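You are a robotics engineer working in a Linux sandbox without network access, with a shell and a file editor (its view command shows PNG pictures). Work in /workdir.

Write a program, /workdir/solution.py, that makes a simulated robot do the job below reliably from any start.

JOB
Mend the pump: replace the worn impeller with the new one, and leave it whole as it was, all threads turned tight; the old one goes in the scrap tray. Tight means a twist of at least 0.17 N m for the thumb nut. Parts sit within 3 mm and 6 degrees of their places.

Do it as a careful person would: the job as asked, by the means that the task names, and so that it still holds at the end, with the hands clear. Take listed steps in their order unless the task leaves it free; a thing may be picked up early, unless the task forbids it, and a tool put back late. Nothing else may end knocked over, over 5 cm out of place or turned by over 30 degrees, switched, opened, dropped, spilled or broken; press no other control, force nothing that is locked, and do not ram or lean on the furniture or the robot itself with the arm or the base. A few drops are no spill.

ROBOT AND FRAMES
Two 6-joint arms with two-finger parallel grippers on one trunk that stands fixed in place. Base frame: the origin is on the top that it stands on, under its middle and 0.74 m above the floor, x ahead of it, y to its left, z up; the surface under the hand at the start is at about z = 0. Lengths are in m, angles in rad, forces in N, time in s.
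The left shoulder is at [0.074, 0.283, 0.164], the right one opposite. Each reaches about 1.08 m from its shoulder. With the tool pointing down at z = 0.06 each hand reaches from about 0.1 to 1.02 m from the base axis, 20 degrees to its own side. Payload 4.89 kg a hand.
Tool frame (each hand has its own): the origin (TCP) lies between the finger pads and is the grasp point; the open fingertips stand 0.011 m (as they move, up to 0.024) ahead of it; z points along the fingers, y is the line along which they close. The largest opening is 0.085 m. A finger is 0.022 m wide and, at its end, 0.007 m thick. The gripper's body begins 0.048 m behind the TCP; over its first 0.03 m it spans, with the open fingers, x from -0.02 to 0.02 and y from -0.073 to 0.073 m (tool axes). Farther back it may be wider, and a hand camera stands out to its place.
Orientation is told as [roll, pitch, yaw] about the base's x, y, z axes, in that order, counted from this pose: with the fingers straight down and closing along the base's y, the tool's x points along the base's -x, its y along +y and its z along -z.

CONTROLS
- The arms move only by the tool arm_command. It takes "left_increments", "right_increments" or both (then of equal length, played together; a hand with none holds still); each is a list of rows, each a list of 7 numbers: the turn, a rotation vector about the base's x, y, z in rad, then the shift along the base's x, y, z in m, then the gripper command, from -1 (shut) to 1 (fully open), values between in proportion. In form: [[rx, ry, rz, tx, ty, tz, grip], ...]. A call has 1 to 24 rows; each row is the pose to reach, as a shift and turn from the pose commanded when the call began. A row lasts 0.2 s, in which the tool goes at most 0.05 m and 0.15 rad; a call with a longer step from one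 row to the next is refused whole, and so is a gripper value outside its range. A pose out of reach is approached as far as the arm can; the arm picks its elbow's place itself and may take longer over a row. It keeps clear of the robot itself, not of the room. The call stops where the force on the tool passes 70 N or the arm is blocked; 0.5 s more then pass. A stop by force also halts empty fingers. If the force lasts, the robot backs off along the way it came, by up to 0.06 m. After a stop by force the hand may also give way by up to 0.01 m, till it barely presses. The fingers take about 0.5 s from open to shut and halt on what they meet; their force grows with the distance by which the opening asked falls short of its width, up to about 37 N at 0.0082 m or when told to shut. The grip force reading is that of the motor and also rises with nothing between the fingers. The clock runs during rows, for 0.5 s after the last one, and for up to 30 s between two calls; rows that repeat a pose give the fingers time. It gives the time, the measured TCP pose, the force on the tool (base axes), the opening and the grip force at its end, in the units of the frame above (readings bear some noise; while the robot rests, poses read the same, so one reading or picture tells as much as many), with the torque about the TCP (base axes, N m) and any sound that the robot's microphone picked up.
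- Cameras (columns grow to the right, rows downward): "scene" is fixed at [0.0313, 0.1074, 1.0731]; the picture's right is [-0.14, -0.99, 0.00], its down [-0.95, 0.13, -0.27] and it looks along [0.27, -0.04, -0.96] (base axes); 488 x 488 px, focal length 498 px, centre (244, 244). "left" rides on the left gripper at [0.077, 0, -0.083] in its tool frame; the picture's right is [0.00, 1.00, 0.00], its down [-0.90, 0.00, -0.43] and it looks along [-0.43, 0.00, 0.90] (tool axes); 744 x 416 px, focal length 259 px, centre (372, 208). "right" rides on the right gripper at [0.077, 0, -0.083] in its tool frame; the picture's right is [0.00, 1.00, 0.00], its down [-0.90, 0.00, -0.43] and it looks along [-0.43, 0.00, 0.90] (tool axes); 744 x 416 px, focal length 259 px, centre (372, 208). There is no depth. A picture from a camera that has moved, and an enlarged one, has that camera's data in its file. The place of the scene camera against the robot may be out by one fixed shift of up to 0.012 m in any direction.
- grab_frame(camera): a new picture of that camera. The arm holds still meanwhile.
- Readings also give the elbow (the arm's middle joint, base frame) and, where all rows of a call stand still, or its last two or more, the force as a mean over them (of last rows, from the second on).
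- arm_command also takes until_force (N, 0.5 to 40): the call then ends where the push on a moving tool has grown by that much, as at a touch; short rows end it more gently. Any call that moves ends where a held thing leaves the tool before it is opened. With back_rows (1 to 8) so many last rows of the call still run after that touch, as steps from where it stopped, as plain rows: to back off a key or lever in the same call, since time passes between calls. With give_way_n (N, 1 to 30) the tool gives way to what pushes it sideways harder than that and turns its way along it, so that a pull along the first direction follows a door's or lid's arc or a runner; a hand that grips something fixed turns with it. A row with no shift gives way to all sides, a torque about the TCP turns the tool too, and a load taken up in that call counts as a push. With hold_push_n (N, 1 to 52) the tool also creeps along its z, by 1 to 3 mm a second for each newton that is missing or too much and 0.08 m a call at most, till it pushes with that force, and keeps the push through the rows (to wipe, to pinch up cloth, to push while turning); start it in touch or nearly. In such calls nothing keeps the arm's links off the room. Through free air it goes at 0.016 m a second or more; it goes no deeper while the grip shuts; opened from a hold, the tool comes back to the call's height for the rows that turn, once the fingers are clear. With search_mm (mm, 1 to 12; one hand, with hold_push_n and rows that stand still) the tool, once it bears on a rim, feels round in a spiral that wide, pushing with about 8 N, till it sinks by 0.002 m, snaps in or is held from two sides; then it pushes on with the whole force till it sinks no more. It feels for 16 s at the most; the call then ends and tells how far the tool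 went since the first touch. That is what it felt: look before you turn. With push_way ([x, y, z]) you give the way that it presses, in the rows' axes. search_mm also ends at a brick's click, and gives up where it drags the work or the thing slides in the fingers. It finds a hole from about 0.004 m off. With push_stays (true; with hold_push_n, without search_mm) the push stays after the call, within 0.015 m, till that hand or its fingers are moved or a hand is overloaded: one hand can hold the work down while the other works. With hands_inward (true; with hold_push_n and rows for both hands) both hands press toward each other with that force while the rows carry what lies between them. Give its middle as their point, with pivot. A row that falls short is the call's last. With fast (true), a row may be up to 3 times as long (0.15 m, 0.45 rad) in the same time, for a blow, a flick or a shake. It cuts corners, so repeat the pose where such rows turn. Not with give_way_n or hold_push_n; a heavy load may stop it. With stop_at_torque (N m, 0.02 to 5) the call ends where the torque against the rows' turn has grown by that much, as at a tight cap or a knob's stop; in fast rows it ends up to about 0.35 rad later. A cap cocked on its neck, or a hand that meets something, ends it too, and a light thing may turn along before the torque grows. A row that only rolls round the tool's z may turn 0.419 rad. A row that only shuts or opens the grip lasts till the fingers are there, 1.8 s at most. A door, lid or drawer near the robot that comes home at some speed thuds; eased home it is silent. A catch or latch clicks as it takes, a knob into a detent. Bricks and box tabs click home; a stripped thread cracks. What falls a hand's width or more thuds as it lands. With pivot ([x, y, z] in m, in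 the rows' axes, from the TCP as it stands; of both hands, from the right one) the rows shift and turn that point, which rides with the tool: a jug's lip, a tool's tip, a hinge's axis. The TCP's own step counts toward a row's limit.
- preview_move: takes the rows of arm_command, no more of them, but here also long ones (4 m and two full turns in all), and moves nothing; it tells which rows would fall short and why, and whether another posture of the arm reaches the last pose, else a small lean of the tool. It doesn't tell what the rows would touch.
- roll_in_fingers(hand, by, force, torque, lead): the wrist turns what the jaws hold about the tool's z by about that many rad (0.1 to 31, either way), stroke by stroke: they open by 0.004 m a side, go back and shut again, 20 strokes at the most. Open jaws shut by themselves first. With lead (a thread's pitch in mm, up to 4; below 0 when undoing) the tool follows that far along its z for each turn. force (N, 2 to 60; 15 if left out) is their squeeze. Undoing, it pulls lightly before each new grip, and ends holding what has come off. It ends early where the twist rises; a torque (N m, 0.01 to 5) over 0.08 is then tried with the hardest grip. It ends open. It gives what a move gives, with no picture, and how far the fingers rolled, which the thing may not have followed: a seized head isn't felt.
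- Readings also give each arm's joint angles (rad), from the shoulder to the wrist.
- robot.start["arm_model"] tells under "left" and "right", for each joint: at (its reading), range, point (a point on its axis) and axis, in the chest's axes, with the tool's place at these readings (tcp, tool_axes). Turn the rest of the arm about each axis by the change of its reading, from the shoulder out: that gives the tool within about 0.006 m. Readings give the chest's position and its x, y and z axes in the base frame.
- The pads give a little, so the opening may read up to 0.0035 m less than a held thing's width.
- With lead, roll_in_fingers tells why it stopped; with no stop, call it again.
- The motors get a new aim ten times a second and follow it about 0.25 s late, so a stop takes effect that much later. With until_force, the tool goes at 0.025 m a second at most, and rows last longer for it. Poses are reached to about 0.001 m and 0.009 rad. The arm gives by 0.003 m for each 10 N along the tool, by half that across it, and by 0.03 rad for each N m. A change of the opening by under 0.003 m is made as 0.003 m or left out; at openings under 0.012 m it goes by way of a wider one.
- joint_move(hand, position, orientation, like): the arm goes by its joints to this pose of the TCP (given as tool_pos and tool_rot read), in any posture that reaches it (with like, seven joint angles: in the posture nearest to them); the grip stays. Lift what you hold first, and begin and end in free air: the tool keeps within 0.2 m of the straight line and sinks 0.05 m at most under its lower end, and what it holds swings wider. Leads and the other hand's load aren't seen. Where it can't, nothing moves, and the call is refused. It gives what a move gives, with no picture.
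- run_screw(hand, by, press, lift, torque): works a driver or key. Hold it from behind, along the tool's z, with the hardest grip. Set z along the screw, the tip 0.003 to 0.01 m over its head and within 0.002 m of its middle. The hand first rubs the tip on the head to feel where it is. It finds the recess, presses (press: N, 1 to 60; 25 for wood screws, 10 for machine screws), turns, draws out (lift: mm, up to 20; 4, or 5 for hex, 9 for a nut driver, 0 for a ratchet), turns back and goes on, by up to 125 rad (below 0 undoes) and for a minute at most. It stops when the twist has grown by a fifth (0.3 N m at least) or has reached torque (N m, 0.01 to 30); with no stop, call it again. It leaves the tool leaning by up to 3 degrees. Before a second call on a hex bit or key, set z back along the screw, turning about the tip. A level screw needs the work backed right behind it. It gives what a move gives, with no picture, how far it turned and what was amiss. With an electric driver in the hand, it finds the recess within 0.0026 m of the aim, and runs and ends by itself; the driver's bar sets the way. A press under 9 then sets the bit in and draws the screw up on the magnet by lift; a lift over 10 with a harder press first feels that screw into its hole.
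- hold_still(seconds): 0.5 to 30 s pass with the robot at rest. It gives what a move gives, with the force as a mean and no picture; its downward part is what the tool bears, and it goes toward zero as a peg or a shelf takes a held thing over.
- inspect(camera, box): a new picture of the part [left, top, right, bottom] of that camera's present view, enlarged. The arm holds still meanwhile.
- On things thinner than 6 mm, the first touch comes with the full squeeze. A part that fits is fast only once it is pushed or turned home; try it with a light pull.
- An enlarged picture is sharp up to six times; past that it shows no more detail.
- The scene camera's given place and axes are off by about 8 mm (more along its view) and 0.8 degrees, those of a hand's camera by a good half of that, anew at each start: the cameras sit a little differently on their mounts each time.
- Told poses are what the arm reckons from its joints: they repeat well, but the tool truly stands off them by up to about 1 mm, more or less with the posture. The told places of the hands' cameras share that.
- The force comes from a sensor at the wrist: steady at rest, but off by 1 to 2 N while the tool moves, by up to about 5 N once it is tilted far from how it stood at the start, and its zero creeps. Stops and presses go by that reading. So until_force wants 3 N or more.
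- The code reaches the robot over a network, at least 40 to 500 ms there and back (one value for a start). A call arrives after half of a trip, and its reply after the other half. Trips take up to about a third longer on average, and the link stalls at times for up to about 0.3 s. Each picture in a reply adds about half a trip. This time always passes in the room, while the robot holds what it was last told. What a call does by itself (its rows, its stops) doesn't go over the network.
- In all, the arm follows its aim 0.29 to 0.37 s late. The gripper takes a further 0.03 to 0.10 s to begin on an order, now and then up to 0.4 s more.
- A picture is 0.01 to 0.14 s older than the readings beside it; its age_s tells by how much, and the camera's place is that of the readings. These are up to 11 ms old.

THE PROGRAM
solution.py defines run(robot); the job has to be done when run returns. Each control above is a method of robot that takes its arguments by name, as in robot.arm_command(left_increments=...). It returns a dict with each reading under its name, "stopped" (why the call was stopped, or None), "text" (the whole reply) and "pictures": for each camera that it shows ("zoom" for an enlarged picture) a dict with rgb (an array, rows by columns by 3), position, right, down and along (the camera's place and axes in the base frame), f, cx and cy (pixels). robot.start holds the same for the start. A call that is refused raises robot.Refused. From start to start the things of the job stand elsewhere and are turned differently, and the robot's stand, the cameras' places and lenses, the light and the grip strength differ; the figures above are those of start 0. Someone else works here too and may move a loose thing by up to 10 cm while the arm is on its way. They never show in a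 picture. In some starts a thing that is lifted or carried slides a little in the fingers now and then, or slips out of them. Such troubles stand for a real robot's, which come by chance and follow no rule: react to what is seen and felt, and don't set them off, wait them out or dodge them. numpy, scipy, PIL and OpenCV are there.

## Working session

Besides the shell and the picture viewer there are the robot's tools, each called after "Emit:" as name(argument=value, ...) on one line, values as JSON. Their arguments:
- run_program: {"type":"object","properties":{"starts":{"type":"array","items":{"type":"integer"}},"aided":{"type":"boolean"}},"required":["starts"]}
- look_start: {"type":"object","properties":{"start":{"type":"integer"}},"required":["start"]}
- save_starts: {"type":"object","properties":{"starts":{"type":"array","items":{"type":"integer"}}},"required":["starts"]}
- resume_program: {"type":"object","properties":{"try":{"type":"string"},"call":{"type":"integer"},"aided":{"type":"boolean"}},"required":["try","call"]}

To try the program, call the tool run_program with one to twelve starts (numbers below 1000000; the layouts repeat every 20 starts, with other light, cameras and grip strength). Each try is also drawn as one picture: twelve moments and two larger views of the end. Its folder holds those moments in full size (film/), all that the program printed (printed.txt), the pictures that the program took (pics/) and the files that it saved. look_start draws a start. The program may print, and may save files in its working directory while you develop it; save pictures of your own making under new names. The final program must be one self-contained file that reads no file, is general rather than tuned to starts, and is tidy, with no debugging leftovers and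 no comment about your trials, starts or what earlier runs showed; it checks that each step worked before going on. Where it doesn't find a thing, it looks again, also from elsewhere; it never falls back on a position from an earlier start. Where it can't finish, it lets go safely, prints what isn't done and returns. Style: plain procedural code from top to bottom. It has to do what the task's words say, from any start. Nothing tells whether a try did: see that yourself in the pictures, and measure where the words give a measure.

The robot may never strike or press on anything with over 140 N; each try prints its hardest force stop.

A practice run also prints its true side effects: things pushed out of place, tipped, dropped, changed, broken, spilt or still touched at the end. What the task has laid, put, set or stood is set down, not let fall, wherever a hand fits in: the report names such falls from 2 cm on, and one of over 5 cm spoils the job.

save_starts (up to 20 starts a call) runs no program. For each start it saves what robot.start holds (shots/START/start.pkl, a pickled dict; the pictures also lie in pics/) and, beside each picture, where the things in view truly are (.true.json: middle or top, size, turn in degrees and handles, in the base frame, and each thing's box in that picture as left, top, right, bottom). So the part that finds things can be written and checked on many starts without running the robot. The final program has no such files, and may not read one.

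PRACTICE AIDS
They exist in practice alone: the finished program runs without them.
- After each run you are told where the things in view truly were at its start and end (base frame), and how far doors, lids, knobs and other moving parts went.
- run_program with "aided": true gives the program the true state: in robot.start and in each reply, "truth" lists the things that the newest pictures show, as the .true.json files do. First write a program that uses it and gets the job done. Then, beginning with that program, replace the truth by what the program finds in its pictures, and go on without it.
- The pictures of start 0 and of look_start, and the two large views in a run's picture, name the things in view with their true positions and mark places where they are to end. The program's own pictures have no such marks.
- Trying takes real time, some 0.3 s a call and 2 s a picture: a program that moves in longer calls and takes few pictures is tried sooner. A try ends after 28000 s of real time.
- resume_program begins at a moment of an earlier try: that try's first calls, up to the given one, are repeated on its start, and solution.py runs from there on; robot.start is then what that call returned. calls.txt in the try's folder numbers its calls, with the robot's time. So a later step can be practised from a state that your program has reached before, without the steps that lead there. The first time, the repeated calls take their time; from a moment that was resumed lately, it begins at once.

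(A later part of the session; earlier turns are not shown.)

```bash
cd /workdir/dev; cat p5_job.py
```

```text
# ---------------------------------------------------------------- setting parts on the pump

def unload(hand):
    """Ease off till the hand neither presses nor pulls."""
    for _ in range(6):
        if abs(upward_force(hand)) < 2.5:
            break
        shift(hand, upward_force(hand) / 3000 * UP)


def comes_away(hand):
    """Try what is held with a light pull; if it stays fast, go back."""
    before = upward_force(hand)
    shift(hand, 0.003 * UP)
    note("try", before, upward_force(hand), position(hand)[2]) #DEV
    if before - upward_force(hand) < 2.5:
        return True
    shift(hand, -0.003 * UP)
    return False


def line_up(hand, part):
    """Hold a part over the pump's axis, turned as it sat there or else by half a turn; tell whether the arm can do that.

    The hand's camera shows how the part lies in the fingers."""
    face = position(hand) - (part.hold - part.face) * UP
    sighting = part.read(close_up(hand, face, part.size), face) if part.symmetry else None
    if sighting is not None:
        part.in_hand += wrap(sighting[1] - tool_yaw(hand) - part.in_hand, part.symmetry)
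    yaw, neutral = state.pump.heading - part.in_hand if part.symmetry else tool_yaw(hand), neutral_yaw(hand, state.pump.xy)
    for turn in wrap(np.array([yaw, yaw + np.pi]) - neutral):
        pose = upright(state.pump.xy, position(hand)[2], neutral + turn)
        if abs(turn) <= TWIST_LIMIT and approach(hand, pose):
            settle(hand, pose)
            return True
    return False


def lower_into_place(hand, part, clearance, slack):
    """Feel a part down onto its seat, searching a little if it bears on something; tell whether it got there."""
    home = part.seat + part.hold
    if not (line_up(hand, part) and line_up(hand, part)):
        return False
    peek(hand) #DEV
    settle(hand, raised(pose_of(hand), home + clearance))
    z = touch_down(hand, home - 0.004)
    note("lower", part.name, position(hand), reading(hand, "wrist_force")) #DEV
    if z > home + slack:
        send(hand, [(STILL, STILL)] * 2, search_mm=4, hold_push_n=8)
        note("searched", position(hand), reading(hand, "wrist_force")) #DEV
    return position(hand)[2] < home + slack


def fit(part, put_on):
    """Take a part and put it on the pump; where that fails, stand it on the mat and take it anew."""
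    for _ in range(5):
        hand = take(part)
        if part.square and put_on(hand, part):
            return hand
        put_aside(hand)
    raise Trouble("the %s did not go into its place" % part.name)


def remove(part):
    if part.place != "aside":
        put_aside(take(part))


# ---------------------------------------------------------------- the strainer

def pinch_poses(hand):
    """Poses for holding the pump down by its spout, leaning out from under the flange; the plainest first."""
    spout = state.pump.heading + np.pi / 2
    out = at(heading(spout), 0.0)
    for swing, tip in product((0.0, 0.35, -0.35, 0.7, -0.7), (0.5, 0.33, 0.7)):
        tool = Rotation.from_rotvec(out * swing) * attitude(spout + np.pi, np.cross(UP, out) * tip)
        yield as_pose(hand, at(state.pump.xy, SPOUT_Z) + 0.061 * out - 0.013 * tool.apply(UP), tool)


def pull_pose(hand, strainer):
    """Round the strainer's knob, with the camera on the side away from the spout."""
    neutral = neutral_yaw(hand, state.pump.xy)
    turn = np.clip(wrap(state.pump.heading + np.pi / 2 - neutral), -2.4, 2.4)
    return upright(state.pump.xy, strainer.seat + strainer.hold, neutral + turn)


def plan_pulls(strainer):
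    """Ways to stand for the pull as (puller, poses of both hands, order of arrival), the roomiest and plainest first."""
    plans = []
    for puller, holder in OTHER.items():
        wound = abs(wrap(state.pump.heading - np.pi / 2 - neutral_yaw(holder, state.pump.xy)))
        for rank, pinch in enumerate(pinch_poses(holder)):
            poses = {puller: pull_pose(puller, strainer), holder: pinch}
            space = min(min(room(holder, way, pump=False), gap(arm_balls(holder, way), arm_balls(puller, poses[puller])))
                        for way in way_in(holder, pinch) + [pinch])
            for first, second in OTHER.items():
                waiting = arm_balls(first, way_in(first, poses[first])[1] if first == holder else poses[first])
                passing = min(gap(arm_balls(second, way), waiting) for way in arc(second, rest_pose(second), way_in(second, poses[second])[0], 8))
                cost = 0.0007 * rank + 0.003 * wound - min(space, 0.02) - min(passing, 0.01) + 0.001 * (first == holder)
                if space > 0:
                    plans.append((cost, puller, poses, (first, second)))
    return [plan[1:] for plan in sorted(plans, key=lambda plan: plan[0])]


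def take_stations(puller, poses, order):
    """Bring the puller round the knob and the holder to above the spout; tell whether that worked."""
    pull, pinch = poses[puller], poses[OTHER[puller]]
    for hand in order:
        path = way_in(hand, poses[hand])[:2]
        if not can_go(hand, *path, *([] if hand == puller else [pinch])):
            return False
        jaws(hand, 0.05 if hand == puller else 0.035)
        for way in path:
            move(hand, way)
        if hand == puller:
            move(hand, drawn_back(pull, 0.046))
            if locate(photo(hand), STRAINER_RIM, at(state.pump.xy, RIM_Z), 0.004) is None:
                return False
            settle(hand, drawn_back(pull, 0.03))
            if feel_to(hand, pull[0]) > 0.003:
                return False
    return can_go(OTHER[puller], pinch)


def pull_free(hand, strainer):
    """Grip the knob and pull harder step by step till the snap lets go."""
    jaws(hand, 0.0)
    start = position(hand)[2]
    for _ in range(30):
        if not holds(hand, strainer.width) or upward_force(hand) < -50:
            break
        shift(hand, 0.0015 * UP)
        note("pull", position(hand)[2], upward_force(hand)) #DEV
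        if position(hand)[2] > start + 0.004 and upward_force(hand) > -6:
            return True
    unload(hand)
    return False


def hold_and_pull(puller, pinch, strainer):
    holder = OTHER[puller]
    move(holder, drawn_back(pinch, 0.03))
    done = feel_to(holder, pinch[0], 5) < 0.006 and 0.009 < jaws(holder, 0.0) < 0.019 and pull_free(puller, strainer)
    jaws(holder, 0.035)
    for way in way_in(holder, pinch)[::-1]:
        move(holder, way)
    if can_go(holder, rest_pose(holder)):
        rest(holder)
    return done and holds(puller, strainer.width) and lift(puller, strainer)


def pull_off(strainer):
    """Pull the strainer off with one hand while the other holds the pump down."""
    looker = hands_by_reach(state.pump.xy)[0]
    inspect_pump(looker)
    for attempt in range(12):
        plans = plan_pulls(strainer)
        if not plans:
            break
        puller = plans[attempt % len(plans)][0]
        if attempt or puller != looker:
            inspect_pump(puller)
        plans = [plan for plan in plan_pulls(strainer) if plan[0] == puller] or plans
        puller, poses, order = plans[attempt % len(plans)]
        note("plan", puller, poses[OTHER[puller]], order) #DEV
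        if order[0] != puller:
            rest(puller)
        strainer.heading = state.pump.heading
        if take_stations(puller, poses, order) and hold_and_pull(puller, poses[OTHER[puller]], strainer):
            if not can_go(OTHER[puller], rest_pose(OTHER[puller])):
                clear_hands()
            return puller
        let_go(puller, "pump")
        clear_hands()
    raise Trouble("the strainer did not come off")


def snap_on(hand, strainer):
    """Set the strainer on the pump, press it home and try it with a light pull."""
    measure_pump(hand, read_nuts, NUT_TOP, nearest_yaw(hand, state.pump.xy, state.pump.heading + np.pi / 2, np.pi))
    if not lower_into_place(hand, strainer, 0.064, 0.006):
        return False
    for _ in range(24):
        shift(hand, -0.0015 * UP)
        note("press", position(hand)[2], upward_force(hand), state.reply.get("heard")) #DEV
        if state.reply.get("heard") or upward_force(hand) > 50:
            break
    unload(hand)
    return not comes_away(hand)


def fit_strainer(strainer):
    let_go(fit(strainer, snap_on), "pump")


# ---------------------------------------------------------------- the thumb nuts
# The thread is some 40 rad long. With these strokes a nut leaves it in mid-stroke, while it is held.

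STROKE = 5.0
FAST_STROKES = 7
LEAD = 0.001 / (2 * np.pi)
PRESS = 0.01
TIGHT = 0.27


def spin(hand, angle, step=0.4):
    """Turn a nut along its thread; tell whether it grew stiff on the way."""
    stopped = roll(hand, angle, angle * LEAD, step, stop_at_torque=0.08)
    note("spin", angle, position(hand), reading(hand, "wrist_force"), turning_torque(hand), reading(hand, "opening"), (stopped or "")[:60]) #DEV
    return stopped is not None


def reach_for(nut):
    """Bring an open hand to above a nut on its stud."""
    hand = hands_by_reach(state.pump.xy)[0]
    jaws(hand, OPEN)
    measure_pump(hand, read_cover, COVER_Z, neutral_yaw(hand, state.pump.xy) + STROKE / 2)
    nut.xy = stud(nut.side)
    move(hand, upright(nut.xy, 0.225, tool_yaw(hand)))
    return hand


def release(hand, nut):
    """Open the jaws round a nut on its stud. Fingers that have slid down on it first come up clear of the cover's knob."""
    sunk = nut.foot + nut.hold - position(hand)[2]
    if sunk > 0.0012:
        jaws(hand, nut.width + 0.004)
        shift(hand, sunk * UP)
    jaws(hand, nut.width + 0.013)


def regrip(hand, nut, turn):
    """Let go of a nut on its stud, see where it is while the wrist winds to that twist, and grip it again."""
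    release(hand, nut)
    found = pinpoint(hand, at(nut.xy, nut.foot + nut.face), position(hand)[2], tool_yaw(hand), nut.read, nut.size)
    if found is None:
        raise Trouble("a nut was lost from sight")
    nut.xy, nut.foot = found[0][:2], found[0][2] - nut.face
    yaw = neutral_yaw(hand, nut.xy) + turn
    move(hand, upright(position(hand), position(hand)[2], yaw))
    settle(hand, upright(nut.xy, nut.foot + nut.hold, yaw))
    jaws(hand, 0.0)
    if not holds(hand, nut.width):
        raise Trouble("a nut was missed")


def turn_and_try(hand):
    spin(hand, STROKE / 8, step=0.1)
    return comes_away(hand)


def unscrew(nut):
    """Turn a nut off its stud. Pressing on it keeps the pump from turning along while it is tight."""
    hand, stiff = reach_for(nut), nut.strokes == 0
    for _ in range(FAST_STROKES + 10):
        regrip(hand, nut, -STROKE / 2)
        if stiff:
            shift(hand, -PRESS * UP, step=0.003)
            roll(hand, 1.3, step=0.055)
            unload(hand)
            stiff = False
        elif nut.strokes < FAST_STROKES:
            stiff = spin(hand, STROKE)
            nut.strokes += not stiff
        elif any(turn_and_try(hand) for _ in range(8)):
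            if lift(hand, nut):
                return hand
            let_go(hand, "pump")
            return None
    raise Trouble("a nut did not come off")


def find_stud(hand, side):
    """Where the tip of a bare stud is; the pump is looked for anew if it is not where it was."""
    yaw = neutral_yaw(hand, stud(side)) + np.pi / 2
    rest(OTHER[hand])
    for _ in range(3):
        found = pinpoint(hand, at(stud(side), STUD_Z), CARRY_Z + 0.04, yaw, round_reader(STUD, 0.005), 0.035)
        if found is not None and distance(found[0], stud(side)) < 0.004:
            return found[0][:2]
        find_pump(hand, yaw)
        measure_pump(hand, read_cover, COVER_Z, yaw)
    raise Trouble("a stud was not found")


def start_thread(hand, nut):
    """Feel a nut onto its stud and give it a first turn, trying a little to each side; tell whether the thread took it."""
    tip = find_stud(hand, nut.side)
    yaw, above, lowest = neutral_yaw(hand, tip) + STROKE / 2, STUD_Z + nut.hold + 0.016, nut.seat + nut.hold
    for ahead, aside in ((0, 0), (1, 0), (-1, 0), (0, 1), (0, -1)):
        xy = tip + 0.0011 * (ahead * heading(yaw) + aside * heading(yaw + np.pi / 2))
        move(hand, upright(xy, position(hand)[2], yaw))
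        peek(hand) #DEV
        settle(hand, upright(xy, above, yaw))
        if touch_down(hand, lowest) > lowest + 0.001:
            note("stud", ahead, aside, position(hand), reading(hand, "wrist_force")) #DEV
            for _ in range(3):
                spin(hand, -STROKE / 3, step=0.15)
            if not comes_away(hand):
                state.load[hand], nut.place = None, "pump"
                nut.xy, nut.foot, nut.strokes = xy, nut.seat + 0.005, FAST_STROKES - 1
                return True
        feel_to(hand, at(xy, above), 10)
    return False


def tighten(hand):
    """Press on the nut, so that the pump stays, and turn it till the torque is reached."""
    shift(hand, -PRESS * UP, step=0.003)
    torques = []
    while len(torques) < 36 and (len(torques) < 3 or np.mean(torques[-3:]) < TIGHT):
        roll(hand, -0.04)
        torques.append(turning_torque(hand))
    note("tight", torques, upward_force(hand)) #DEV
    unload(hand)
    return np.mean(torques[-3:]) >= TIGHT


def fit_nut(nut):
    hand = reach_for(nut) if nut.place == "pump" else fit(nut, start_thread)
    for _ in range(FAST_STROKES + 4):
        regrip(hand, nut, STROKE / 2)
        nut.strokes -= 1
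        if nut.strokes > 0:
            stiff = spin(hand, -STROKE)
        else:
            stiff = any(spin(hand, -STROKE / 2, step=0.11) for _ in range(2))
        if stiff:
            regrip(hand, nut, 0.5)
            if nut.foot < nut.seat + 0.0015 and tighten(hand):
                release(hand, nut)
                return let_go(hand)
    raise Trouble("a nut did not turn tight")


# ---------------------------------------------------------------- the cover and the impellers

def lift_out(part):
    """Lift out a part that sits loose on the pump's axis; the jaws close across the line of the studs."""
    hand = hands_by_reach(state.pump.xy)[0]
    if part.name == "worn impeller":
        hand = (choose_grip(at(state.tray.xy, part.hold), 0.0, part.period) or [hand])[0]
    read, level = (read_cover, COVER_Z) if part.name == "cover" else (read_chamber, GASKET_Z)
    jaws(hand, OPEN)
    measure_pump(hand, read, level, nearest_yaw(hand, state.pump.xy, state.pump.heading, np.pi))
    part.heading = state.pump.heading
    yaw = nearest_yaw(hand, state.pump.xy, state.pump.heading, np.pi)
    if grip(hand, part.width, upright(state.pump.xy, part.seat + part.hold, yaw)) and lift(hand, part):
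        return hand
    let_go(hand, "pump")
    return None


def scrap(worn):
    """Set the worn impeller down in the tray, and see that it stands there."""
    for _ in range(6):
        hand = take(worn)
        choice = choose_grip(at(state.tray.xy, worn.hold), 0.0, worn.period, [hand])
        if choice is None:
            put_aside(hand)
            continue
        for _ in range(3):
            before = state.tray.xy
            found = find(hand, at(before, 0.008), choice[1], TRAY, 0.09, z=CARRY_Z + worn.hold)
            if found is None:
                raise Trouble("the tray was not found")
            state.tray.xy = found
            if distance(before, found) < 0.02:
                break
        set_down(hand, standing_pose(hand, worn, at(found, 0.004), choice[1]), "tray")
        if locate(close_up(hand, at(worn.xy, 0.01), 0.05), IN_TRAY, at(worn.xy, 0.01), 0.01) is not None:
            return
    raise Trouble("the worn impeller is not in the tray")


def seat_loosely(hand, part):
    measure_pump(hand, read_chamber, GASKET_Z, nearest_yaw(hand, state.pump.xy, state.pump.heading + np.pi / 2, np.pi))
    return lower_into_place(hand, part, 0.032, 0.003)


def fit_loose_part(part):
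    let_go(fit(part, seat_loosely), "pump")


# ---------------------------------------------------------------- the job

def make_part(name, shape, seat, **facts):
    """A part's heights count from its foot, which stands at seat on the pump.

    face is the level that read looks at and hold that of the TCP on its handle, which has that width; underside tells
    where else it can be gripped, as (step from the axis, level, width). It looks the same after a turn by symmetry,
    and can be gripped anew after one by period. Its heading is the pump's while it sits there."""
    usual = dict(place="pump", xy=np.zeros(2), foot=seat, half=np.vstack(shape)[:, 2].max() / 2, heading=0.0, in_hand=0.0,
                 symmetry=None, period=np.pi / 6, misses=0, doubt=STILL)
    return SimpleNamespace(name=name, shape=shape, seat=seat, **{**usual, **facts})


def make_parts():
    nut = dict(shape=NUT_SHAPE, seat=0.154, tint="shiny", size=0.026, pattern=NUT_FACE, read=round_reader(NUT_FACE, 0.008),
               face=0.026, hold=0.040, width=0.0225, underside=(0.0, 0.012, 0.0125), take_off=unscrew, strokes=0)
    impeller = dict(shape=IMPELLER_SHAPE, seat=0.137, size=0.035, read=round_reader(HUB_FACE, 0.008),
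                    face=0.024, hold=0.039, width=0.014, underside=(0.0, 0.011, 0.043), take_off=lift_out)
    return [make_part("strainer", STRAINER_SHAPE, 0.131, tint="blue", size=0.075, pattern=STRAINER_RIM, read=read_strainer,
                      face=0.054, hold=0.083, width=0.0295, underside=(0.051, 0.02, 0.003), take_off=pull_off,
                      symmetry=np.pi / 12),
            make_part("nut", side=1, **nut),
            make_part("nut", side=-1, **nut),
            make_part("cover", COVER_SHAPE, 0.150, tint="dark", size=0.056, pattern=COVER_PLATE, read=read_cover,
                      face=0.002, hold=0.030, width=0.028, underside=(0.0, 0.012, 0.056), take_off=lift_out,
                      symmetry=np.pi, period=np.pi),
            make_part("worn impeller", tint="olive", pattern=WORN_DISC, **impeller),
            make_part("new impeller", tint="orange", pattern=IMPELLER_DISC, place="astray", **impeller)]


def begin(robot):
    state.robot, state.reply, state.luck = robot, robot.start, np.random.default_rng(0)
    state.grip, state.load, state.parts = dict.fromkeys(SIDE, 1.0), dict.fromkeys(SIDE), make_parts()
    state.strainer = state.parts[0]
    state.mount = {camera: mount_of(camera, picture) for camera, picture in robot.start["pictures"].items()}
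    state.gain = dict.fromkeys(state.mount, np.ones(3, np.float32))


def find_things(new):
    pump, tray, new.xy = survey()
    state.pump = SimpleNamespace(xy=pump, heading=0.0)
    state.tray = SimpleNamespace(name="tray", xy=tray)


def calibrate_cameras(*nuts):
    for hand in hands_by_reach(state.pump.xy)[::-1]:
        calibrate(hand)
    for nut in nuts:
        nut.xy = stud(nut.side)


def stand_back():
    """After a mishap: let go, put down what is carried, and bring the hands to rest."""
    for hand in sorted(SIDE, key=lambda hand: state.load[hand] is not None):
        if state.load[hand]:
            put_aside(hand)
        elif position(hand)[2] < TRAVEL_Z - 0.01 or state.grip[hand] == -1:
            let_go(hand)
    clear_hands()


def give_up():
    """Stand back; if that fails, lower what is still held till it touches, and let go there."""
    try:
        stand_back()
    except (Trouble, state.robot.Refused):
        for hand in [hand for hand in SIDE if state.load[hand]]:
            for _ in range(8):
                if feel_to(hand, position(hand) - 0.06 * UP) > 0.003:
                    break
            let_go(hand)
        clear_hands()


def run(robot):
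    begin(robot)
    strainer, first_nut, second_nut, cover, worn, new = state.parts
    steps = [("find the things", find_things, new),
             ("take off the strainer", remove, strainer),
             ("measure the pump", calibrate_cameras, first_nut, second_nut),
             ("undo the first nut", remove, first_nut),
             ("undo the second nut", remove, second_nut),
             ("lift off the cover", remove, cover),
             ("put the worn impeller in the scrap tray", scrap, worn),
             ("fit the new impeller", fit_loose_part, new),
             ("put the cover back", fit_loose_part, cover),
             ("tighten the second nut", fit_nut, second_nut),
             ("tighten the first nut", fit_nut, first_nut),
             ("snap the strainer on", fit_strainer, strainer),
             ("clear the hands", clear_hands)]
    steps = resume(steps) #DEV
    for count, (_, step, *things) in enumerate(steps):
        stage(steps, count) #DEV
        for attempt in range(5):
            try:
                if attempt:
                    stand_back()
                step(*things)
                break
            except (Trouble, robot.Refused) as trouble:
                traceback.print_exc(file=sys.stdout) #DEV
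                print("Trouble: %s." % trouble)
        else:
            print("Not done: %s." % "; ".join(name for name, *_ in steps[count:]))
            try:
                give_up()
            except (Trouble, robot.Refused) as trouble:
                print("The hands could not be cleared: %s." % trouble)
            return
    print("The pump is mended.")
```

```bash
cd /workdir/dev; cat p2_vision.py
```

```text
# ---------------------------------------------------------------- pictures

MAT_COLOUR = np.array([110.0, 142.0, 127.0])
# Ranges of hue (degrees), saturation and value, after balancing on the mat.
TINTS = {"mat": ((125, 180), (0.12, 0.6), (0.08, 9)), "white": ((0, 360), (-1, 0.13), (0.6, 9)),
         "grey": ((0, 360), (-1, 0.12), (0.42, 9)), "black": ((0, 360), (-1, 0.3), (0, 0.42)),
         "blue": ((195, 222), (0.27, 2), (0.3, 9)), "red": ((338, 368), (0.16, 2), (0.15, 9)),
         "orange": ((8, 33), (0.3, 2), (0.15, 9)), "brass": ((37, 62), (0.3, 2), (0.25, 9)),
         "gold": ((28, 112), (0.25, 2), (0.1, 9)), "olive": ((25, 75), (0.1, 0.55), (0.1, 9)),
         "slate": ((183, 260), (0.035, 0.2), (0.1, 0.7))}
# The brass and the cover look different where they catch the light.
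EITHER = {"shiny": ("gold", "glare"), "dark": ("black", "slate")}


def mount_of(camera, picture):
    """Where a camera sits on its hand; for the scene camera, in the room."""
    turn = Rotation.from_matrix(np.array([picture["right"], picture["down"], picture["along"]]).T)
    if camera not in SIDE:
        return np.array(picture["position"]), turn
    back = orientation(camera).inv()
    return back.apply(picture["position"] - position(camera)), back * turn


def bare_view(camera, picture):
    return SimpleNamespace(camera=camera, poses={hand: pose_of(hand) for hand in SIDE}, focal=picture["f"],
                           middle=np.array([picture["cx"], picture["cy"]]) - 0.5)


def make_view(camera, picture):
    """A picture balanced on the mat's colour, with the poses of the hands."""
    view, image = bare_view(camera, picture), picture["rgb"].astype(np.float32)
    hue, saturation, value = cv2.split(cv2.cvtColor(image * state.gain[camera] / 255, cv2.COLOR_RGB2HSV))
    mat = (hue > 115) & (hue < 182) & (saturation > 0.12) & (value > 0.15)
    if mat.mean() > 0.1:
        state.gain[camera] = (MAT_COLOUR / np.median(image[mat], axis=0)).astype(np.float32)
    image = cv2.GaussianBlur(image, (0, 0), 0.6)
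    view.hsv = cv2.cvtColor(image * state.gain[camera] / 255, cv2.COLOR_RGB2HSV)
    level = image[..., :2].min(axis=2)
    view.glare = (level > 0.88 * np.percentile(level, 99.98)) & (view.hsv[..., 2] > 0.7)
    return view


def photo(camera):
    return make_view(camera, state.robot.grab_frame(camera=camera)["pictures"][camera])


def close_up(hand, point, half):
    """An enlarged picture of what lies within half of a point."""
    lens = state.robot.start["pictures"][hand]
    pixels = project(bare_view(hand, lens), sheet(point, point[2], half, half).reshape(-1, 3))
    size = np.array(lens["rgb"].shape[1::-1])
    low = np.clip(pixels.min(axis=0), 0, size - 70)
    box = np.r_[low, np.clip(pixels.max(axis=0), low + 70, size)].astype(int).tolist()
    return make_view(hand, state.robot.inspect(camera=hand, box=box)["pictures"]["zoom"])


def camera_pose(view, mount=None):
    offset, turn = mount or state.mount[view.camera]
    if view.camera not in SIDE:
        return offset, turn
    point, yaw, lean = view.poses[view.camera]
    return point + attitude(yaw, lean).apply(offset), attitude(yaw, lean) * turn


def project(view, points, mount=None):
    place, turn = camera_pose(view, mount)
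    local = (points - place) @ turn.as_matrix()
    return view.middle + view.focal * local[..., :2] / np.maximum(local[..., 2:], 1e-3)


def layer(view, name):
    """A picture's brightness ("light", as a logarithm), or where it shows glare or a tint."""
    if name == "light":
        return np.log(view.hsv[..., 2] + 0.05)
    if name == "glare":
        return view.glare * (1 - layer(view, "mat"))
    if name in EITHER:
        return np.maximum(*(layer(view, tint) for tint in EITHER[name]))
    low, high = np.array(TINTS[name]).T
    inside = np.all((view.hsv - low) % 360 < high - low, axis=2).astype(np.float32)
    return inside * (1 - layer(view, "mat")) if name == "black" else inside


def sample(view, values, points, outside=None):
    """The values of a layer at a sheet of points in the room."""
    outside = float(values.mean()) if outside is None else outside
    return cv2.remap(values, project(view, points).astype(np.float32), None, cv2.INTER_LINEAR, borderValue=outside)


def sheet(centre, z, half, cell):
    """A level square of points; its first index runs along x, its second along y."""
    steps = np.arange(-round(half / cell), round(half / cell) + 1) * cell
    x, y = np.meshgrid(centre[0] + steps, centre[1] + steps, indexing="ij")
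    return np.dstack([x, y, np.full_like(x, z)])


def ring_mean(values, inner, outer, cell):
    """For each cell, the mean of the values between two radii round it."""
    steps = np.arange(-int(outer / cell) - 1, int(outer / cell) + 2)
    radius = np.hypot(*np.meshgrid(steps, steps))
    ring = np.clip(outer / cell - radius + 0.5, 0, 1) - (np.clip(inner / cell - radius + 0.5, 0, 1) if inner else 0)
    return cv2.filter2D(values, -1, (ring / ring.sum()).astype(np.float32))


def peak(scores):
    return np.unravel_index(np.argmax(scores), scores.shape)


def outline(view, corners, shrink=1):
    """The pixels that a convex body covers."""
    mask = np.zeros(np.array(view.hsv.shape[:2]) // shrink, np.uint8)
    pixels = np.clip((project(view, corners) + 0.5) / shrink - 0.5, -2000, 2000)
    return cv2.fillConvexPoly(mask, cv2.convexHull((pixels * 16).astype(np.int32)), 1, shift=4)


# ---------------------------------------------------------------- the table

TABLE_CELL = 0.005
FINGER = np.array([(x, y, z) for x in (-0.02, 0.02)
                   for y, z in ((0.04, 0.014), (0.06, 0.014), (0.08, -0.045), (0.025, -0.06))])
# The leaflet is a tent card; its corners as (towards the reader, along the fold, up).
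TENT = np.array([(u, v, z) for u, z in ((0.0965, 0.0), (-0.06, 0.265), (-0.0965, 0.0)) for v in (-0.21, 0.21)])


def table_sheet(z):
    return sheet((0.3, 0.0), z, 0.9, TABLE_CELL)


def hidden_by_robot(view):
    """The pixels that show the arms or the open fingers."""
    mask = np.zeros(view.hsv.shape[:2], np.uint8)
    place, turn = camera_pose(view)
    for hand, pose in view.poses.items():
        for side in (1, -1) if hand == view.camera else ():
            mask |= outline(view, pose[0] + attitude(*pose[1:]).apply(FINGER * [1, side, 1]))
        for ball in arm_balls(hand, pose)[:24 if hand == view.camera else None]:
            if (ball[:3] - place) @ turn.apply(UP) > 0.1:
                mask |= outline(view, ball[:3] + 1.15 * ball[3] * np.vstack([np.eye(3), -np.eye(3)]))
    return mask > 0


def seen_share(views, colour, z):
    """For each table cell, the share of the views that show that colour at that height over it."""
    shares = [sample(view, np.where(view.hidden, np.float32("nan"), layer(view, colour)), table_sheet(z), np.nan)
              for view in views]
    return (np.nansum(shares, axis=0) / (np.isfinite(shares).sum(axis=0) + 0.5)).astype(np.float32)


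def find_mat(views):
    """The table cells within the mat's border, but for those under the robot's feet."""
    labels, _ = ndimage.label(ndimage.binary_opening(seen_share(views, "mat", 0.0) > 0.3, iterations=3))
    mat = ((labels > 0) & (np.bincount(labels.ravel())[labels] * TABLE_CELL ** 2 > 0.04)).astype(np.uint8)
    if not mat.any():
        raise Trouble("the mat was not found")
    feet = cdist(table_sheet(0.0)[..., :2].reshape(-1, 2), [*map(arm_base, SIDE), (-0.02, 0.0)]) < [0.08, 0.08, 0.05]
    return (cv2.fillConvexPoly(mat, cv2.convexHull(cv2.findNonZero(mat)), 1) > 0) & ~feet.any(axis=1).reshape(mat.shape)


def find_leaflet(views):
    """Fit the tent card's outline to the white paper in all views; give its corners."""
    papers = [(1.5 * layer(view, "white") - 1.5 * layer(view, "mat") - 0.5) * ~view.hidden for view in views]
    small = [cv2.resize(paper, np.array(paper.shape[::-1]) // 4, interpolation=cv2.INTER_AREA) for paper in papers]

    def corners(guess):
        return Rotation.from_rotvec(UP * guess[2]).apply(TENT) + at(guess, 0.0)

    def misfit(guess):
        return -sum(float((outline(view, corners(guess), 4) * paper).sum()) for view, paper in zip(views, small))

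    level = table_sheet(0.1)
    votes = sum(sample(view, paper, level, 0.0) for view, paper in zip(views, papers))
    middle = level[peak(np.where(state.mat, ndimage.gaussian_filter(votes, 0.05 / TABLE_CELL), -np.inf))]
    guesses = [at(xy, yaw) for xy in sheet(middle, 0.0, 0.12, 0.06).reshape(-1, 3) for yaw in np.arange(16) * np.pi / 8]
    fits = [minimise(misfit, guess, [0.03, 0.03, 0.2]) for guess in sorted(guesses, key=misfit)[:6]]
    return corners(min(fits, key=misfit))


def minimise(cost, guess, steps):
    simplex = guess + np.vstack([np.zeros(len(steps)), np.diag(steps)])
    options = {"initial_simplex": simplex, "xatol": min(steps) / 30, "fatol": np.inf}
    return optimize.minimize(cost, guess, method="Nelder-Mead", options=options).x


def patch_scores(views, colour, z, radius):
    """For each table cell, how well the views agree on a lone patch of that colour at that height over it."""
    votes = seen_share(views, colour, z)
    scores = ring_mean(votes, 0, radius, TABLE_CELL) - 2 * ring_mean(votes, 1.6 * radius, 2.4 * radius, TABLE_CELL)
    return scores * ndimage.binary_erosion(state.mat, iterations=4)


def find_patch(views, colour, z, radius):
    scores = patch_scores(views, colour, z, radius)
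    return table_sheet(z)[peak(scores)][:2] if scores.max() > 0.15 else None


def hide_leaflet(views):
    for view in views:
        view.hidden = hidden_by_robot(view) | (outline(view, state.leaflet) > 0)


def read_table(views):
    """Find the leaflet and the bare mat; give where the pump, the tray and the new impeller are."""
    for view in views:
        view.hidden = hidden_by_robot(view)
    state.mat = find_mat(views)
    state.leaflet = find_leaflet(views)
    state.bare = state.mat & ndimage.binary_closing(seen_share(views, "mat", 0.0) > 0.5)
    pump = find_patch(views, "blue", 0.188, 0.05)
    hide_leaflet(views)
    return pump, find_patch(views, "red", 0.01, 0.06), find_patch(views, "orange", 0.018, 0.02)
```

```bash
cd /workdir/dev; cat p3_parts.py p3b_lying.py; cat p9_dev.py build.py x4.py x5.py ed.py
```

```text
# ---------------------------------------------------------------- parts seen from close by

# A pattern is the least score that counts and its rings: (layer, inner radius, outer radius, weight).
STRAINER_RIM = (0.4, [("blue", 0.044, 0.048, 0.25), ("blue", 0.044, 0.052, 0.25), ("blue", 0.044, 0.056, 0.25),
                      ("blue", 0.044, 0.06, 0.25), ("blue", 0.06, 0.075, -1)])
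FLANGE = (0.4, [("grey", 0.046, 0.053, 1), ("grey", 0.056, 0.061, -1)])
GASKET = (0.15, [("light", 0.0254, 0.0262, -1), ("light", 0.0244, 0.0251, 0.5), ("light", 0.0266, 0.0273, 0.5)])
POST = (0.05, [("light", 0.0052, 0.0066, 1), ("light", 0.0074, 0.0088, -1)])
STUD = (0.25, [("light", 0, 0.0015, 0.6), ("light", 0, 0.0025, 0.4), ("light", 0.0033, 0.006, -1)])
NUT_FACE = (0.92, [("shiny", 0.004, 0.0105, 1), ("brass", 0.016, 0.022, -1), ("glare", 0, 0.002, -0.5),
                   ("light", 0.0032, 0.006, 0.5), ("light", 0, 0.0026, -0.5)])
COVER_PLATE = (0.45, [("dark", 0, 0.027, 1), ("dark", 0.047, 0.056, -1)])
IMPELLER_DISC = (0.5, [("orange", 0, 0.022, 1), ("orange", 0.027, 0.035, -1)])
WORN_DISC = (0.4, [("olive", 0, 0.022, 1), ("olive", 0.027, 0.035, -1)])
HUB_FACE = (0.25, [("light", 0.003, 0.0055, 0.7), ("light", 0, 0.0023, -0.7), ("mat", 0, 0.012, -1)])
TRAY = (0.3, [("red", 0, 0.075, 1), ("mat", 0, 0.075, -1)])
IN_TRAY = (1.1, [("olive", 0, 0.018, 1), ("red", 0.027, 0.04, 1)])
BARE_MAT = (0.93, [("mat", 0, 0.055, 1)])

# Heights on the pump, and how far the studs stand from its axis.
SPOUT_Z, FLANGE_Z, GASKET_Z, COVER_Z, STUD_Z, NUT_TOP, RIM_Z = 0.099, 0.129, 0.150, 0.152, 0.166, 0.180, 0.185
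STUD_RADIUS = 0.036


def locate(view, pattern, guess, reach, others=()):
    """The middle of a round thing that lies at the height of guess and within reach of it, or None."""
    least, rings = pattern
    layers = {name: layer(view, name) for name, *_ in rings}
    coarse = max(0.0004, reach / 130)
    for cell, half in ((coarse, reach), (0.0002, 2 * coarse)):
        points = sheet(guess, guess[2], half, cell)
        scores = np.zeros(points.shape[:2])
        for name, inner, outer, weight in rings:
            edge = int(outer / cell) + 2
            values = sample(view, layers[name], sheet(guess, guess[2], (len(points) // 2 + edge) * cell, cell))
            scores += weight * ring_mean(values, inner, outer, cell)[edge:-edge, edge:-edge]
        if guess[2] < 0.1 and reach > 0.05:
            scores -= 9 * sample(view, outline(view, state.leaflet).astype(np.float32), points, 1.0)
        for other in others:
            scores -= 9 * (np.linalg.norm(points[..., :2] - other, axis=2) < 0.025)
        guess = points[peak(scores)]
    note("locate", pattern, scores.max(), guess) #DEV
    return guess if scores.max() > least else None


# Each reader takes a view and a guess; it gives a thing's middle and the heading of its axis, or None.

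def round_reader(pattern, reach):
    def read(view, guess):
        middle = locate(view, pattern, guess, reach)
        return None if middle is None else (middle, 0.0)
    return read


def read_strainer(view, guess):
    """The strainer's top, and the heading of one of its 24 spokes."""
    middle = locate(view, STRAINER_RIM, guess, 0.02)
    if middle is None:
        return None
    angles = np.linspace(0, 2 * np.pi, 720, endpoint=False)
    points = middle + np.linspace(0.036, 0.042, 6)[:, None, None] * np.c_[heading(angles).T, 0 * angles]
    return middle, np.angle(sample(view, layer(view, "blue"), points).mean(axis=0) @ np.exp(24j * angles)) / 24


def read_nuts(view, guess):
    """The point midway between the two nuts on the pump."""
    first = locate(view, NUT_FACE, guess, STUD_RADIUS + 0.012)
    second = None if first is None else locate(view, NUT_FACE, 2 * guess - first, 0.025, [first[:2]])
    if second is None or abs(distance(first, second) - 2 * STUD_RADIUS) > 0.009:
        return None
    return (first + second) / 2, bearing(first - second)


def read_chamber(view, guess):
    """The gasket of the open pump, and the posts under the studs, which are found by their glittering threads."""
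    middle = locate(view, GASKET, guess, 0.008)
    if middle is None:
        return None
    light = layer(view, "light")
    glitter = np.abs(light - cv2.GaussianBlur(light, (0, 0), view.focal / 250))
    angles = np.linspace(0, 2 * np.pi, 1440, endpoint=False)
    points = np.linspace(0.004, 0.014, 20)[:, None, None] * UP + middle + STUD_RADIUS * np.c_[heading(angles).T, 0 * angles]
    scores = ndimage.gaussian_filter1d(sample(view, glitter, points).mean(axis=0), 12, mode="wrap")
    arm = STUD_RADIUS * at(heading(angles[np.argmax(scores[:720] * scores[720:])]), 0.0)
    first, second = locate(view, POST, middle + arm, 0.004), locate(view, POST, middle - arm, 0.004)
    if first is None or second is None or distance((first + second) / 2, middle) > 0.002:
        return None
    return middle, bearing(first - second)


def cover_edge(grown):
    """Points round the cover's plate, whose outline is stretched over three circles."""
    angles = np.linspace(0, 2 * np.pi, 180, endpoint=False)
    support = np.maximum(0.028, STUD_RADIUS * np.abs(np.cos(angles)) + 0.009) + grown
    radii = (support / np.maximum(np.cos(angles[:, None] - angles), 1e-6)).min(axis=1)
    return radii * np.exp(1j * angles)


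def read_cover(view, guess):
    """The cover's plate, from the step to dark round its edge."""
    cell, half = 0.0003, 0.066
    dark = cv2.GaussianBlur(sample(view, layer(view, "dark"), sheet(guess, guess[2], half, cell)), (0, 0), 3)
    edges = np.array([cover_edge(-0.001), cover_edge(0.001)])

    def misfit(fit):
        points = (edges * np.exp(1j * fit[2]) + complex(fit[0] + half, fit[1] + half)) / cell
        inside, outside = ndimage.map_coordinates(dark, [points.real, points.imag], order=1, mode="nearest")
        return (outside - inside).mean()

    guesses = [at(xy, yaw) for xy in sheet((0, 0), 0.0, 0.014, 0.002).reshape(-1, 3) for yaw in np.arange(30) * np.pi / 30]
    fit = minimise(misfit, min(guesses, key=misfit), [0.001, 0.001, 0.03])
    note("cover", -misfit(fit), guess + at(fit, 0.0), np.degrees(fit[2])) #DEV
    return (guess + at(fit, 0.0), fit[2]) if misfit(fit) < -0.25 else None


def locate_spout(views, centre):
    """The heading of the pale stub that sticks out of the pump's side, or None."""
    angles = np.linspace(-np.pi, np.pi, 720, endpoint=False)
    radii = np.linspace(0.056, 0.062, 6)[:, None]
    points = np.dstack([centre[0] + radii * np.cos(angles), centre[1] + radii * np.sin(angles),
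                        np.full((len(radii), len(angles)), SPOUT_Z)])
    total, weight = 0.0, 0.3
    for view in views:
        pale = sample(view, layer(view, "grey"), points).mean(axis=0)
        stub = ndimage.uniform_filter1d(pale, 29, mode="wrap")
        stub -= np.maximum(np.roll(stub, 29), np.roll(stub, -29)) / 2 + (np.roll(stub, 29) + np.roll(stub, -29)) / 4
        in_sight = np.clip(((camera_pose(view)[0][:2] - centre[:2]) @ heading(angles) - 0.01) / 0.03, 0, 1)
        total, weight = total + stub * in_sight, weight + in_sight
    scores = ndimage.gaussian_filter1d(total / weight, 3, mode="wrap")
    note("spout", scores.max(), np.degrees(angles[np.argmax(scores)])) #DEV
    return angles[np.argmax(scores)] if scores.max() > 0.25 else None


def crossing(views, points):
    """Where the lines of sight from the views through these points meet; upright lines keep the points' height."""
    matrix, target = 0.02 * np.diag(UP), 0.02 * UP * points[0]
    for view, point in zip(views, points):
        ray = point - camera_pose(view)[0]
        across = np.eye(3) - np.outer(ray, ray) / (ray @ ray)
        matrix, target = matrix + across, target + across @ point
    return np.linalg.solve(matrix, target)


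def fit_mount(hand, sightings, marks):
    """Correct a hand camera's mount so that all sightings (view, index of the mark, pixel) agree."""
    offset, turn = state.mount[hand]

    def mount(x):
        return offset + x[:3], turn * Rotation.from_rotvec(x[3:6])

    def moved(x):
        return [mark + at(by, 0.0) for mark, by in zip(marks, x[6:].reshape(-1, 2))]

    def errors(x):
        misses = [(project(view, moved(x)[k], mount(x)) - pixel) * 250 / view.focal for view, k, pixel in sightings]
        return np.concatenate([*misses, x[:3] * 40, x[3:6] * 10])

    fit = optimize.least_squares(errors, np.zeros(6 + 2 * len(marks)), loss="soft_l1", f_scale=0.3, x_scale=0.01)
    state.mount[hand] = mount(fit.x)
    note("mount", hand, len(sightings), np.median(np.abs(fit.fun[:-6])), np.abs(fit.fun[:-6]).max(), fit.x[:6] * 1000) #DEV
    return moved(fit.x)


# ---------------------------------------------------------------- parts that lie any way up
# A shape is a list of convex pieces, each given by points round it; z counts from the part's foot.

def turned(*profile):
    angles = np.linspace(0, 2 * np.pi, 20, endpoint=False)
    return np.vstack([np.c_[radius * heading(angles).T, np.full(len(angles), z)] for radius, z in profile])


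NUT_SHAPE = [turned((0.0064, 0), (0.0064, 0.002)), turned((0.0048, 0), (0.0048, 0.012)),
             turned((0.0048, 0.012), (0.0114, 0.0155), (0.0114, 0.026))]
STRAINER_SHAPE = [turned((0.052, 0), (0.052, 0.0545)), turned((0.0148, 0.054), (0.0148, 0.072))]
IMPELLER_SHAPE = [turned((0.022, 0), (0.022, 0.002), (0.02, 0.0065), (0.008, 0.014)), turned((0.007, 0), (0.007, 0.024))]
COVER_SHAPE = [np.array([(edge.real, edge.imag, z) for edge in cover_edge(0.0)[::3] for z in (0, 0.003)]),
               turned((0.014, 0), (0.014, 0.018))]
PUMP_SHAPE = turned((0.058, 0), (0.058, 0.135), (0.045, 0.18))


def middle_of(part, foot, turn):
    return foot + part.half * turn.apply(UP)


def lowest_of(part, foot, turn):
    return foot[2] + turn.apply(np.vstack(part.shape))[:, 2].min()


def silhouette(view, part, foot, turn):
    return np.bitwise_or.reduce([outline(view, foot + turn.apply(piece), 3) for piece in part.shape])


def tint_evidence(view, part, guess):
    """For each pixel of a reduced picture, 1 where it shows a part's tint, -1 where not and 0 where it is hidden."""
    width = int(0.06 * part.size * view.focal / np.linalg.norm(camera_pose(view)[0] - guess)) * 2 + 1
    tint, hidden = layer(view, part.tint), hidden_by_robot(view)
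    if guess[2] < 0.1:
        hidden |= outline(view, at(state.pump.xy, 0.0) + PUMP_SHAPE) > 0
    else:
        tint *= 1 - layer(view, "white")
    tint = cv2.morphologyEx(tint, cv2.MORPH_CLOSE, np.ones((width, width)))
    return cv2.resize((2 * tint - 1) * ~hidden, np.array(tint.shape[::-1]) // 3, interpolation=cv2.INTER_AREA)


def fit_shape(views, part, guess):
    """How a part lies whose middle is near guess, by its outlines in several views: (foot, rotation), or None.

    Where the outlines leave it open which end is up, the way that was tried in vain is avoided."""
    evidence = [tint_evidence(view, part, guess) for view in views]
    areas = [silhouette(view, part, guess - part.half * UP, Rotation.identity()).sum() + 1.0 for view in views]

    def placed(fit):
        turn = Rotation.from_rotvec([fit[3], fit[4], 0.0]) * Rotation.from_rotvec(UP * fit[5])
        return guess + fit[:3] - part.half * turn.apply(UP), turn

    def misfit(fit):
        foot, turn = placed(fit)
        lowest, axis = lowest_of(part, foot, turn), turn.apply(UP)
        match = np.mean([(silhouette(view, part, foot, turn) * seen).sum() / area for view, seen, area in zip(views, evidence, areas)])
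        unlikely = 30 * max(-lowest, 0) + 5 * np.clip(lowest, 0, 0.025) if guess[2] < 0.1 else -0.04 * axis[2]
        return unlikely + 0.1 * axis @ part.doubt + 10 * max(np.linalg.norm(fit[:3]) - part.size, 0) - match

    steps = np.r_[np.full(3, part.size / 5), 0.3, 0.3, 0.3]
    yaws = np.arange(6 if part.name == "cover" else 1) * np.pi / 6
    attitudes = [np.r_[tilt * heading(k * np.pi / 4), yaw] for yaw in yaws for tilt in np.arange(5) * np.pi / 4
                 for k in range(8 if tilt else 1)]
    best = np.zeros(6)
    for _ in range(3):
        starts = sorted((np.r_[best[:3], turn] for turn in attitudes), key=misfit)
        upper, lower = [[start for start in starts if (np.hypot(*start[3:5]) < 1.6) == side][:2] for side in (True, False)]
        best = min((minimise(misfit, minimise(misfit, start, steps), steps / 3) for start in [best, *upper, *lower]), key=misfit)
    foot, turn = placed(best)
    inside = [silhouette(view, part, foot, turn) for view in views]
    beside = [cv2.dilate(mask, np.ones((3, 3)), iterations=int(mask.sum() ** 0.5 / 6) + 1) - mask for mask in inside]
    match = [np.mean([(mask * seen).sum() / (mask.sum() + 1.0) for mask, seen in zip(masks, evidence)]) for masks in (inside, beside)]
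    note("shape", part.name, match, foot, turn.apply(UP)) #DEV
    sunk = distance(foot, state.pump.xy) < 0.03 and guess[2] + best[2] < min(part.seat, GASKET_Z) + part.half - 0.008
    return (foot, turn) if match[0] - match[1] > 1.1 and not sunk else None


def likeliest_place(views, part, ruled_out):
    """Where, on the table or on the pump, the views best agree on a part's tint; None where they don't.

    Places near to where the part was last count for more."""
    places = []
    for floor in (0.002, GASKET_Z):
        cells = table_sheet(floor + part.half)
        from_pump = np.linalg.norm(cells[..., :2] - state.pump.xy, axis=2)
        scores = patch_scores(views, part.tint, floor + part.half, 0.55 * part.size)
        scores *= from_pump < 0.035 + part.size if floor == GASKET_Z else from_pump > 0.04 + part.size / 2
        for other in ruled_out:
            scores *= np.linalg.norm(cells - other, axis=2) > 0.8 * part.size
        scores *= (scores > 0.08) / (1 + (np.linalg.norm(cells[..., :2] - part.xy, axis=2) / 0.4) ** 2)
        places.append((scores.max(), cells[peak(scores)]))
    score, place = max(places, key=lambda place: place[0])
    note("likely", part.name, score, place) #DEV
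    return place if score > 0 else None


import pickle, sys, traceback, base64, copy
np.set_printoptions(precision=4, suppress=True, linewidth=250)
DEV = SimpleNamespace(verbose=False, calls=0, pics=[], notes=[], stages={}, truth={}, last={}, parts=None)
RESUME = None
STOP = None
NAMES = {id(v): k for k, v in list(globals().items()) if isinstance(v, tuple) and k.isupper()}


def fmt(a):
    if isinstance(a, (float, np.floating)): return "%.4g" % a
    if isinstance(a, tuple) and id(a) in NAMES: return NAMES[id(a)]
    if isinstance(a, (tuple, list)): return "(" + " ".join(map(fmt, a)) + ")"
    return str(a)


def note(*a):
    print("%4d %6.1f" % (DEV.calls, state.reply["time_s"]), *map(fmt, a))


class Spy:
    def __init__(self, robot):
        self.r, self.start, self.Refused = robot, robot.start, robot.Refused

    def __getattr__(self, name):
        def call(**kw):
            DEV.calls += 1
            if __import__("time").time() - DEV.t0 > 5400: print("Not done: dev cap"); raise SystemExit
            reply = getattr(self.r, name)(**kw)
            if name in ("grab_frame", "inspect"):
                DEV.pics.append(dict(call=DEV.calls, camera=kw["camera"], zoom=name == "inspect", truth=reply.get("truth"),
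                                     where=[f.name for f in traceback.extract_stack()[:-1]][-6:],
                                     read={k: v for k, v in state.reply.items() if k not in ("pictures", "text", "truth")},
                                     mount=state.mount[kw["camera"]], gain=state.gain[kw["camera"]]))
                seen = {}
                for x in reply.get("truth") or []:
                    seen.setdefault(x["name"], []).append((x.get("centre", x.get("top")), x.get("yaw"), x.get("tilt")))
                for k, v in seen.items():
                    old = DEV.last.setdefault(k, [])
                    for w in v:
                        if not any(np.abs(np.subtract(w[0], o[0])).max() < 0.0025 and abs((w[2] or 0) - (o[2] or 0)) < 2 for o in old[-3:]) and w[0][2] < 0.19:
                            old.append(w); note("      TRUE", k, *w)
            elif name == "preview_move":
                if "would fall short" in reply["text"]: note("preview", reply["text"][:170])
            else:
                if DEV.verbose:
                    for h in SIDE:
                        if h + "_increments" in kw:
                            note("   call", h, len(kw[h + "_increments"]), np.array(reply[h + "_tool_pos"]), np.array(reply[h + "_wrist_force"]), np.array(reply[h + "_torque"]), reply[h + "_opening"], (reply["stopped"] or "")[:70], [f.name for f in traceback.extract_stack()[:-2]][-3:])
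                if reply.get("heard"): note("HEARD", reply["heard"])
                if reply["stopped"] and "as much as was asked" not in reply["stopped"]: note("STOPPED", reply["stopped"][:200])
            return reply
        return call


def peek(hand):
    part = state.load[hand]
    close_up(hand, position(hand) + (part.hold - part.face) * orientation(hand).apply(UP), part.size)
    DEV.pics[-1]["part"] = part.name
    names = {"nut": "thumb nut", "cover": "pump cover", "strainer": "pump strainer"}
    T = [x for x in DEV.pics[-1]["truth"] or [] if x["name"] == names.get(part.name, part.name)]
    if T:
        x = min(T, key=lambda x: np.linalg.norm(x["centre"] - position(hand)))
        note("HELD", part.name, np.round(orientation(hand).inv().apply(x["centre"] - position(hand)) * 1000, 1), "tilt", x["tilt"],
             "yaw", round(np.degrees(wrap(np.radians(x["yaw"]) - tool_yaw(hand))), 1), reading(hand, "opening"))


def plain(x):
    return {k: v for k, v in vars(x).items() if k not in ("read", "pattern", "take_off", "shape")}


def stage(steps, count):
    note("=====", steps[count][0])
    DEV.stages[steps[count][0]] = (DEV.calls, pickle.dumps(dict(
        state={k: v for k, v in vars(state).items() if k not in ("robot", "reply", "parts", "strainer", "load", "scores")},
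        parts=[plain(p) for p in state.parts])))
    pickle.dump(dict(pics=DEV.pics, stages=DEV.stages), open("log.pkl", "wb"))
    if STOP and steps[count][0].startswith(STOP): raise SystemExit


def resume(steps):
    if RESUME is None: return steps
    name, DEV.calls, blob = RESUME
    saved = pickle.loads(base64.b64decode(blob))
    vars(state).update(saved["state"])
    for p, v in zip(state.parts, saved["parts"]): vars(p).update(v)
    return steps[[s[0] for s in steps].index(name):]


plain_run = run


def run(robot):
    OUT, sys.stdout = sys.stdout, open("notes.txt", "w", buffering=1)
    DEV.t0 = __import__("time").time()
    try:
        plain_run(Spy(robot))
    except SystemExit:
        pass
    except Exception:
        traceback.print_exc(file=sys.stdout)
    finally:
        pickle.dump(dict(pics=DEV.pics, stages=DEV.stages), open("log.pkl", "wb"))
        print("END", DEV.calls, state.reply["time_s"], int(__import__("time").time() - DEV.t0))
        sys.stdout.close()
        sys.stdout = sys.__stdout__ if OUT is None else OUT
        print("".join([l for l in open("notes.txt") if l.startswith(("Trouble", "Not done", "The pump", "END", "The hands")) or "Error" in l])[:500])
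import sys,pickle,base64,re
P=['p1_motion.py','p2_vision.py','p3_parts.py','p3b_lying.py','p4_handling.py','p5_job.py']
s=''.join(open('/workdir/dev/'+p).read().rstrip('\n')+'\n\n\n' for p in P).rstrip('\n')+'\n'
a=dict(x.split('=',1) for x in sys.argv[1:] if '=' in x)
if 'final' in sys.argv:
    s=''.join(l for l in s.splitlines(True) if not l.rstrip().endswith('#DEV'))
else:
    s+=open('/workdir/dev/p9_dev.py').read()
    if 'stop' in a: s=s.replace('STOP = None','STOP = %r'%a['stop'])
    if 'resume' in a:
        st=pickle.load(open('/workdir/runs/%s/log.pkl'%a['resume'],'rb'))['stages']
        k=[k for k in st if k.startswith(a['at'])][0]
        s=s.replace('RESUME = None','RESUME = %r'%((k,st[k][0],base64.b64encode(st[k][1]).decode()),)); print('resume call',st[k][0])
    if 'extra' in a: s+=open('/workdir/dev/'+a['extra']).read()
open('/workdir/solution.py','w').write(s); compile(s,'solution.py','exec'); print(len(s.splitlines()),'lines')

plain_move, plain_stage = move, stage
DEV.todo, DEV.now = None, None
def stage(steps, count):
    if DEV.todo is None:
        DEV.rng = np.random.default_rng(int(abs(state.robot.start["pictures"]["scene"]["rgb"].astype(float).sum())) % 100000)
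        names = ["take off the strainer", "undo the first nut", "lift off the cover", "put the worn", "fit the new", "put the cover", "tighten the first", "snap the"]
        DEV.todo = list(DEV.rng.choice(names, 3, replace=False, p=np.array([1, .5, 1.3, 1.7, 1.7, 1.3, .5, 1]) / 9))
        print("Trouble plan:", DEV.todo)
    DEV.now = any(steps[count][0].startswith(n) for n in DEV.todo)
    plain_stage(steps, count)
def move(hand, pose):
    part = state.load[hand]
    if DEV.now and part and distance(position(hand), pose[0]) > 0.08:
        DEV.now = False
        way = arc(hand, pose_of(hand), pose, 10)[DEV.rng.integers(0, 10)]
        plain_move(hand, way)
        note("DROP", part.name, position(hand))
        state.robot.arm_command(**{hand + "_increments": [[0, 0, 0, 0, 0, 0, float(min(1, (reading(hand, "opening") + 0.012) / 0.0425 - 1))]]})
        jaws(hand, 0.0)
    plain_move(hand, pose)

def run(robot):
    state.robot, state.reply = robot, robot.start
    state.grip, state.load = {h: reading(h, "opening") / 0.0425 - 1 for h in SIDE}, dict.fromkeys(SIDE)
    state.grip = {h: float(np.clip(v, -1, 1)) for h, v in state.grip.items()}
    for h in SIDE:
        print(h, pose_of(h), reading(h, "joint angles"))
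    for h in SIDE:
        if np.linalg.norm(position(h) - rest_pose(h)[0]) < 0.02 and reading(h, "joint angles")[5] > 0: continue
        print(robot.preview_move(**rows(h, steps_to(h, arc(h, pose_of(h), aloft(h, pose_of(h), 0.45), 12))))["text"][:400])
        if position(h)[2] < 0.3:
            for z in (0.38, 0.3, 0.24):
                if swing(h, aloft(h, pose_of(h), z)): break
            print("risen", pose_of(h))
        print(robot.preview_move(**rows(h, steps_to(h, arc(h, pose_of(h), rest_pose(h), 12))))["text"][:400])
        p = rest_pose(h)
        try:
            state.reply = robot.joint_move(hand=h, position=p[0].tolist(), orientation=[0.0, 0.0, float(p[1])], like=[-0.59, -0.18, 0.0, 1.33, 1.14, 1.57, 0.0])
            print("JM", state.reply["text"][:700])
        except robot.Refused as e:
            print("refused", e)
        print(h, pose_of(h), reading(h, "joint angles"))
def sub(f,*pairs):
    s=open('/workdir/dev/'+f).read()
    for a,b in zip(pairs[::2],pairs[1::2]):
        assert s.count(a)==1,(s.count(a),a)
        s=s.replace(a,b)
    open('/workdir/dev/'+f,'w').write(s)
def between(f,a,b,new):
    s=open('/workdir/dev/'+f).read(); assert s.count(a)==1,(s.count(a),a); i=s.index(a); j=s.index(b,i+1) if b else len(s)
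    open('/workdir/dev/'+f,'w').write(s[:i]+new+s[j:])
```

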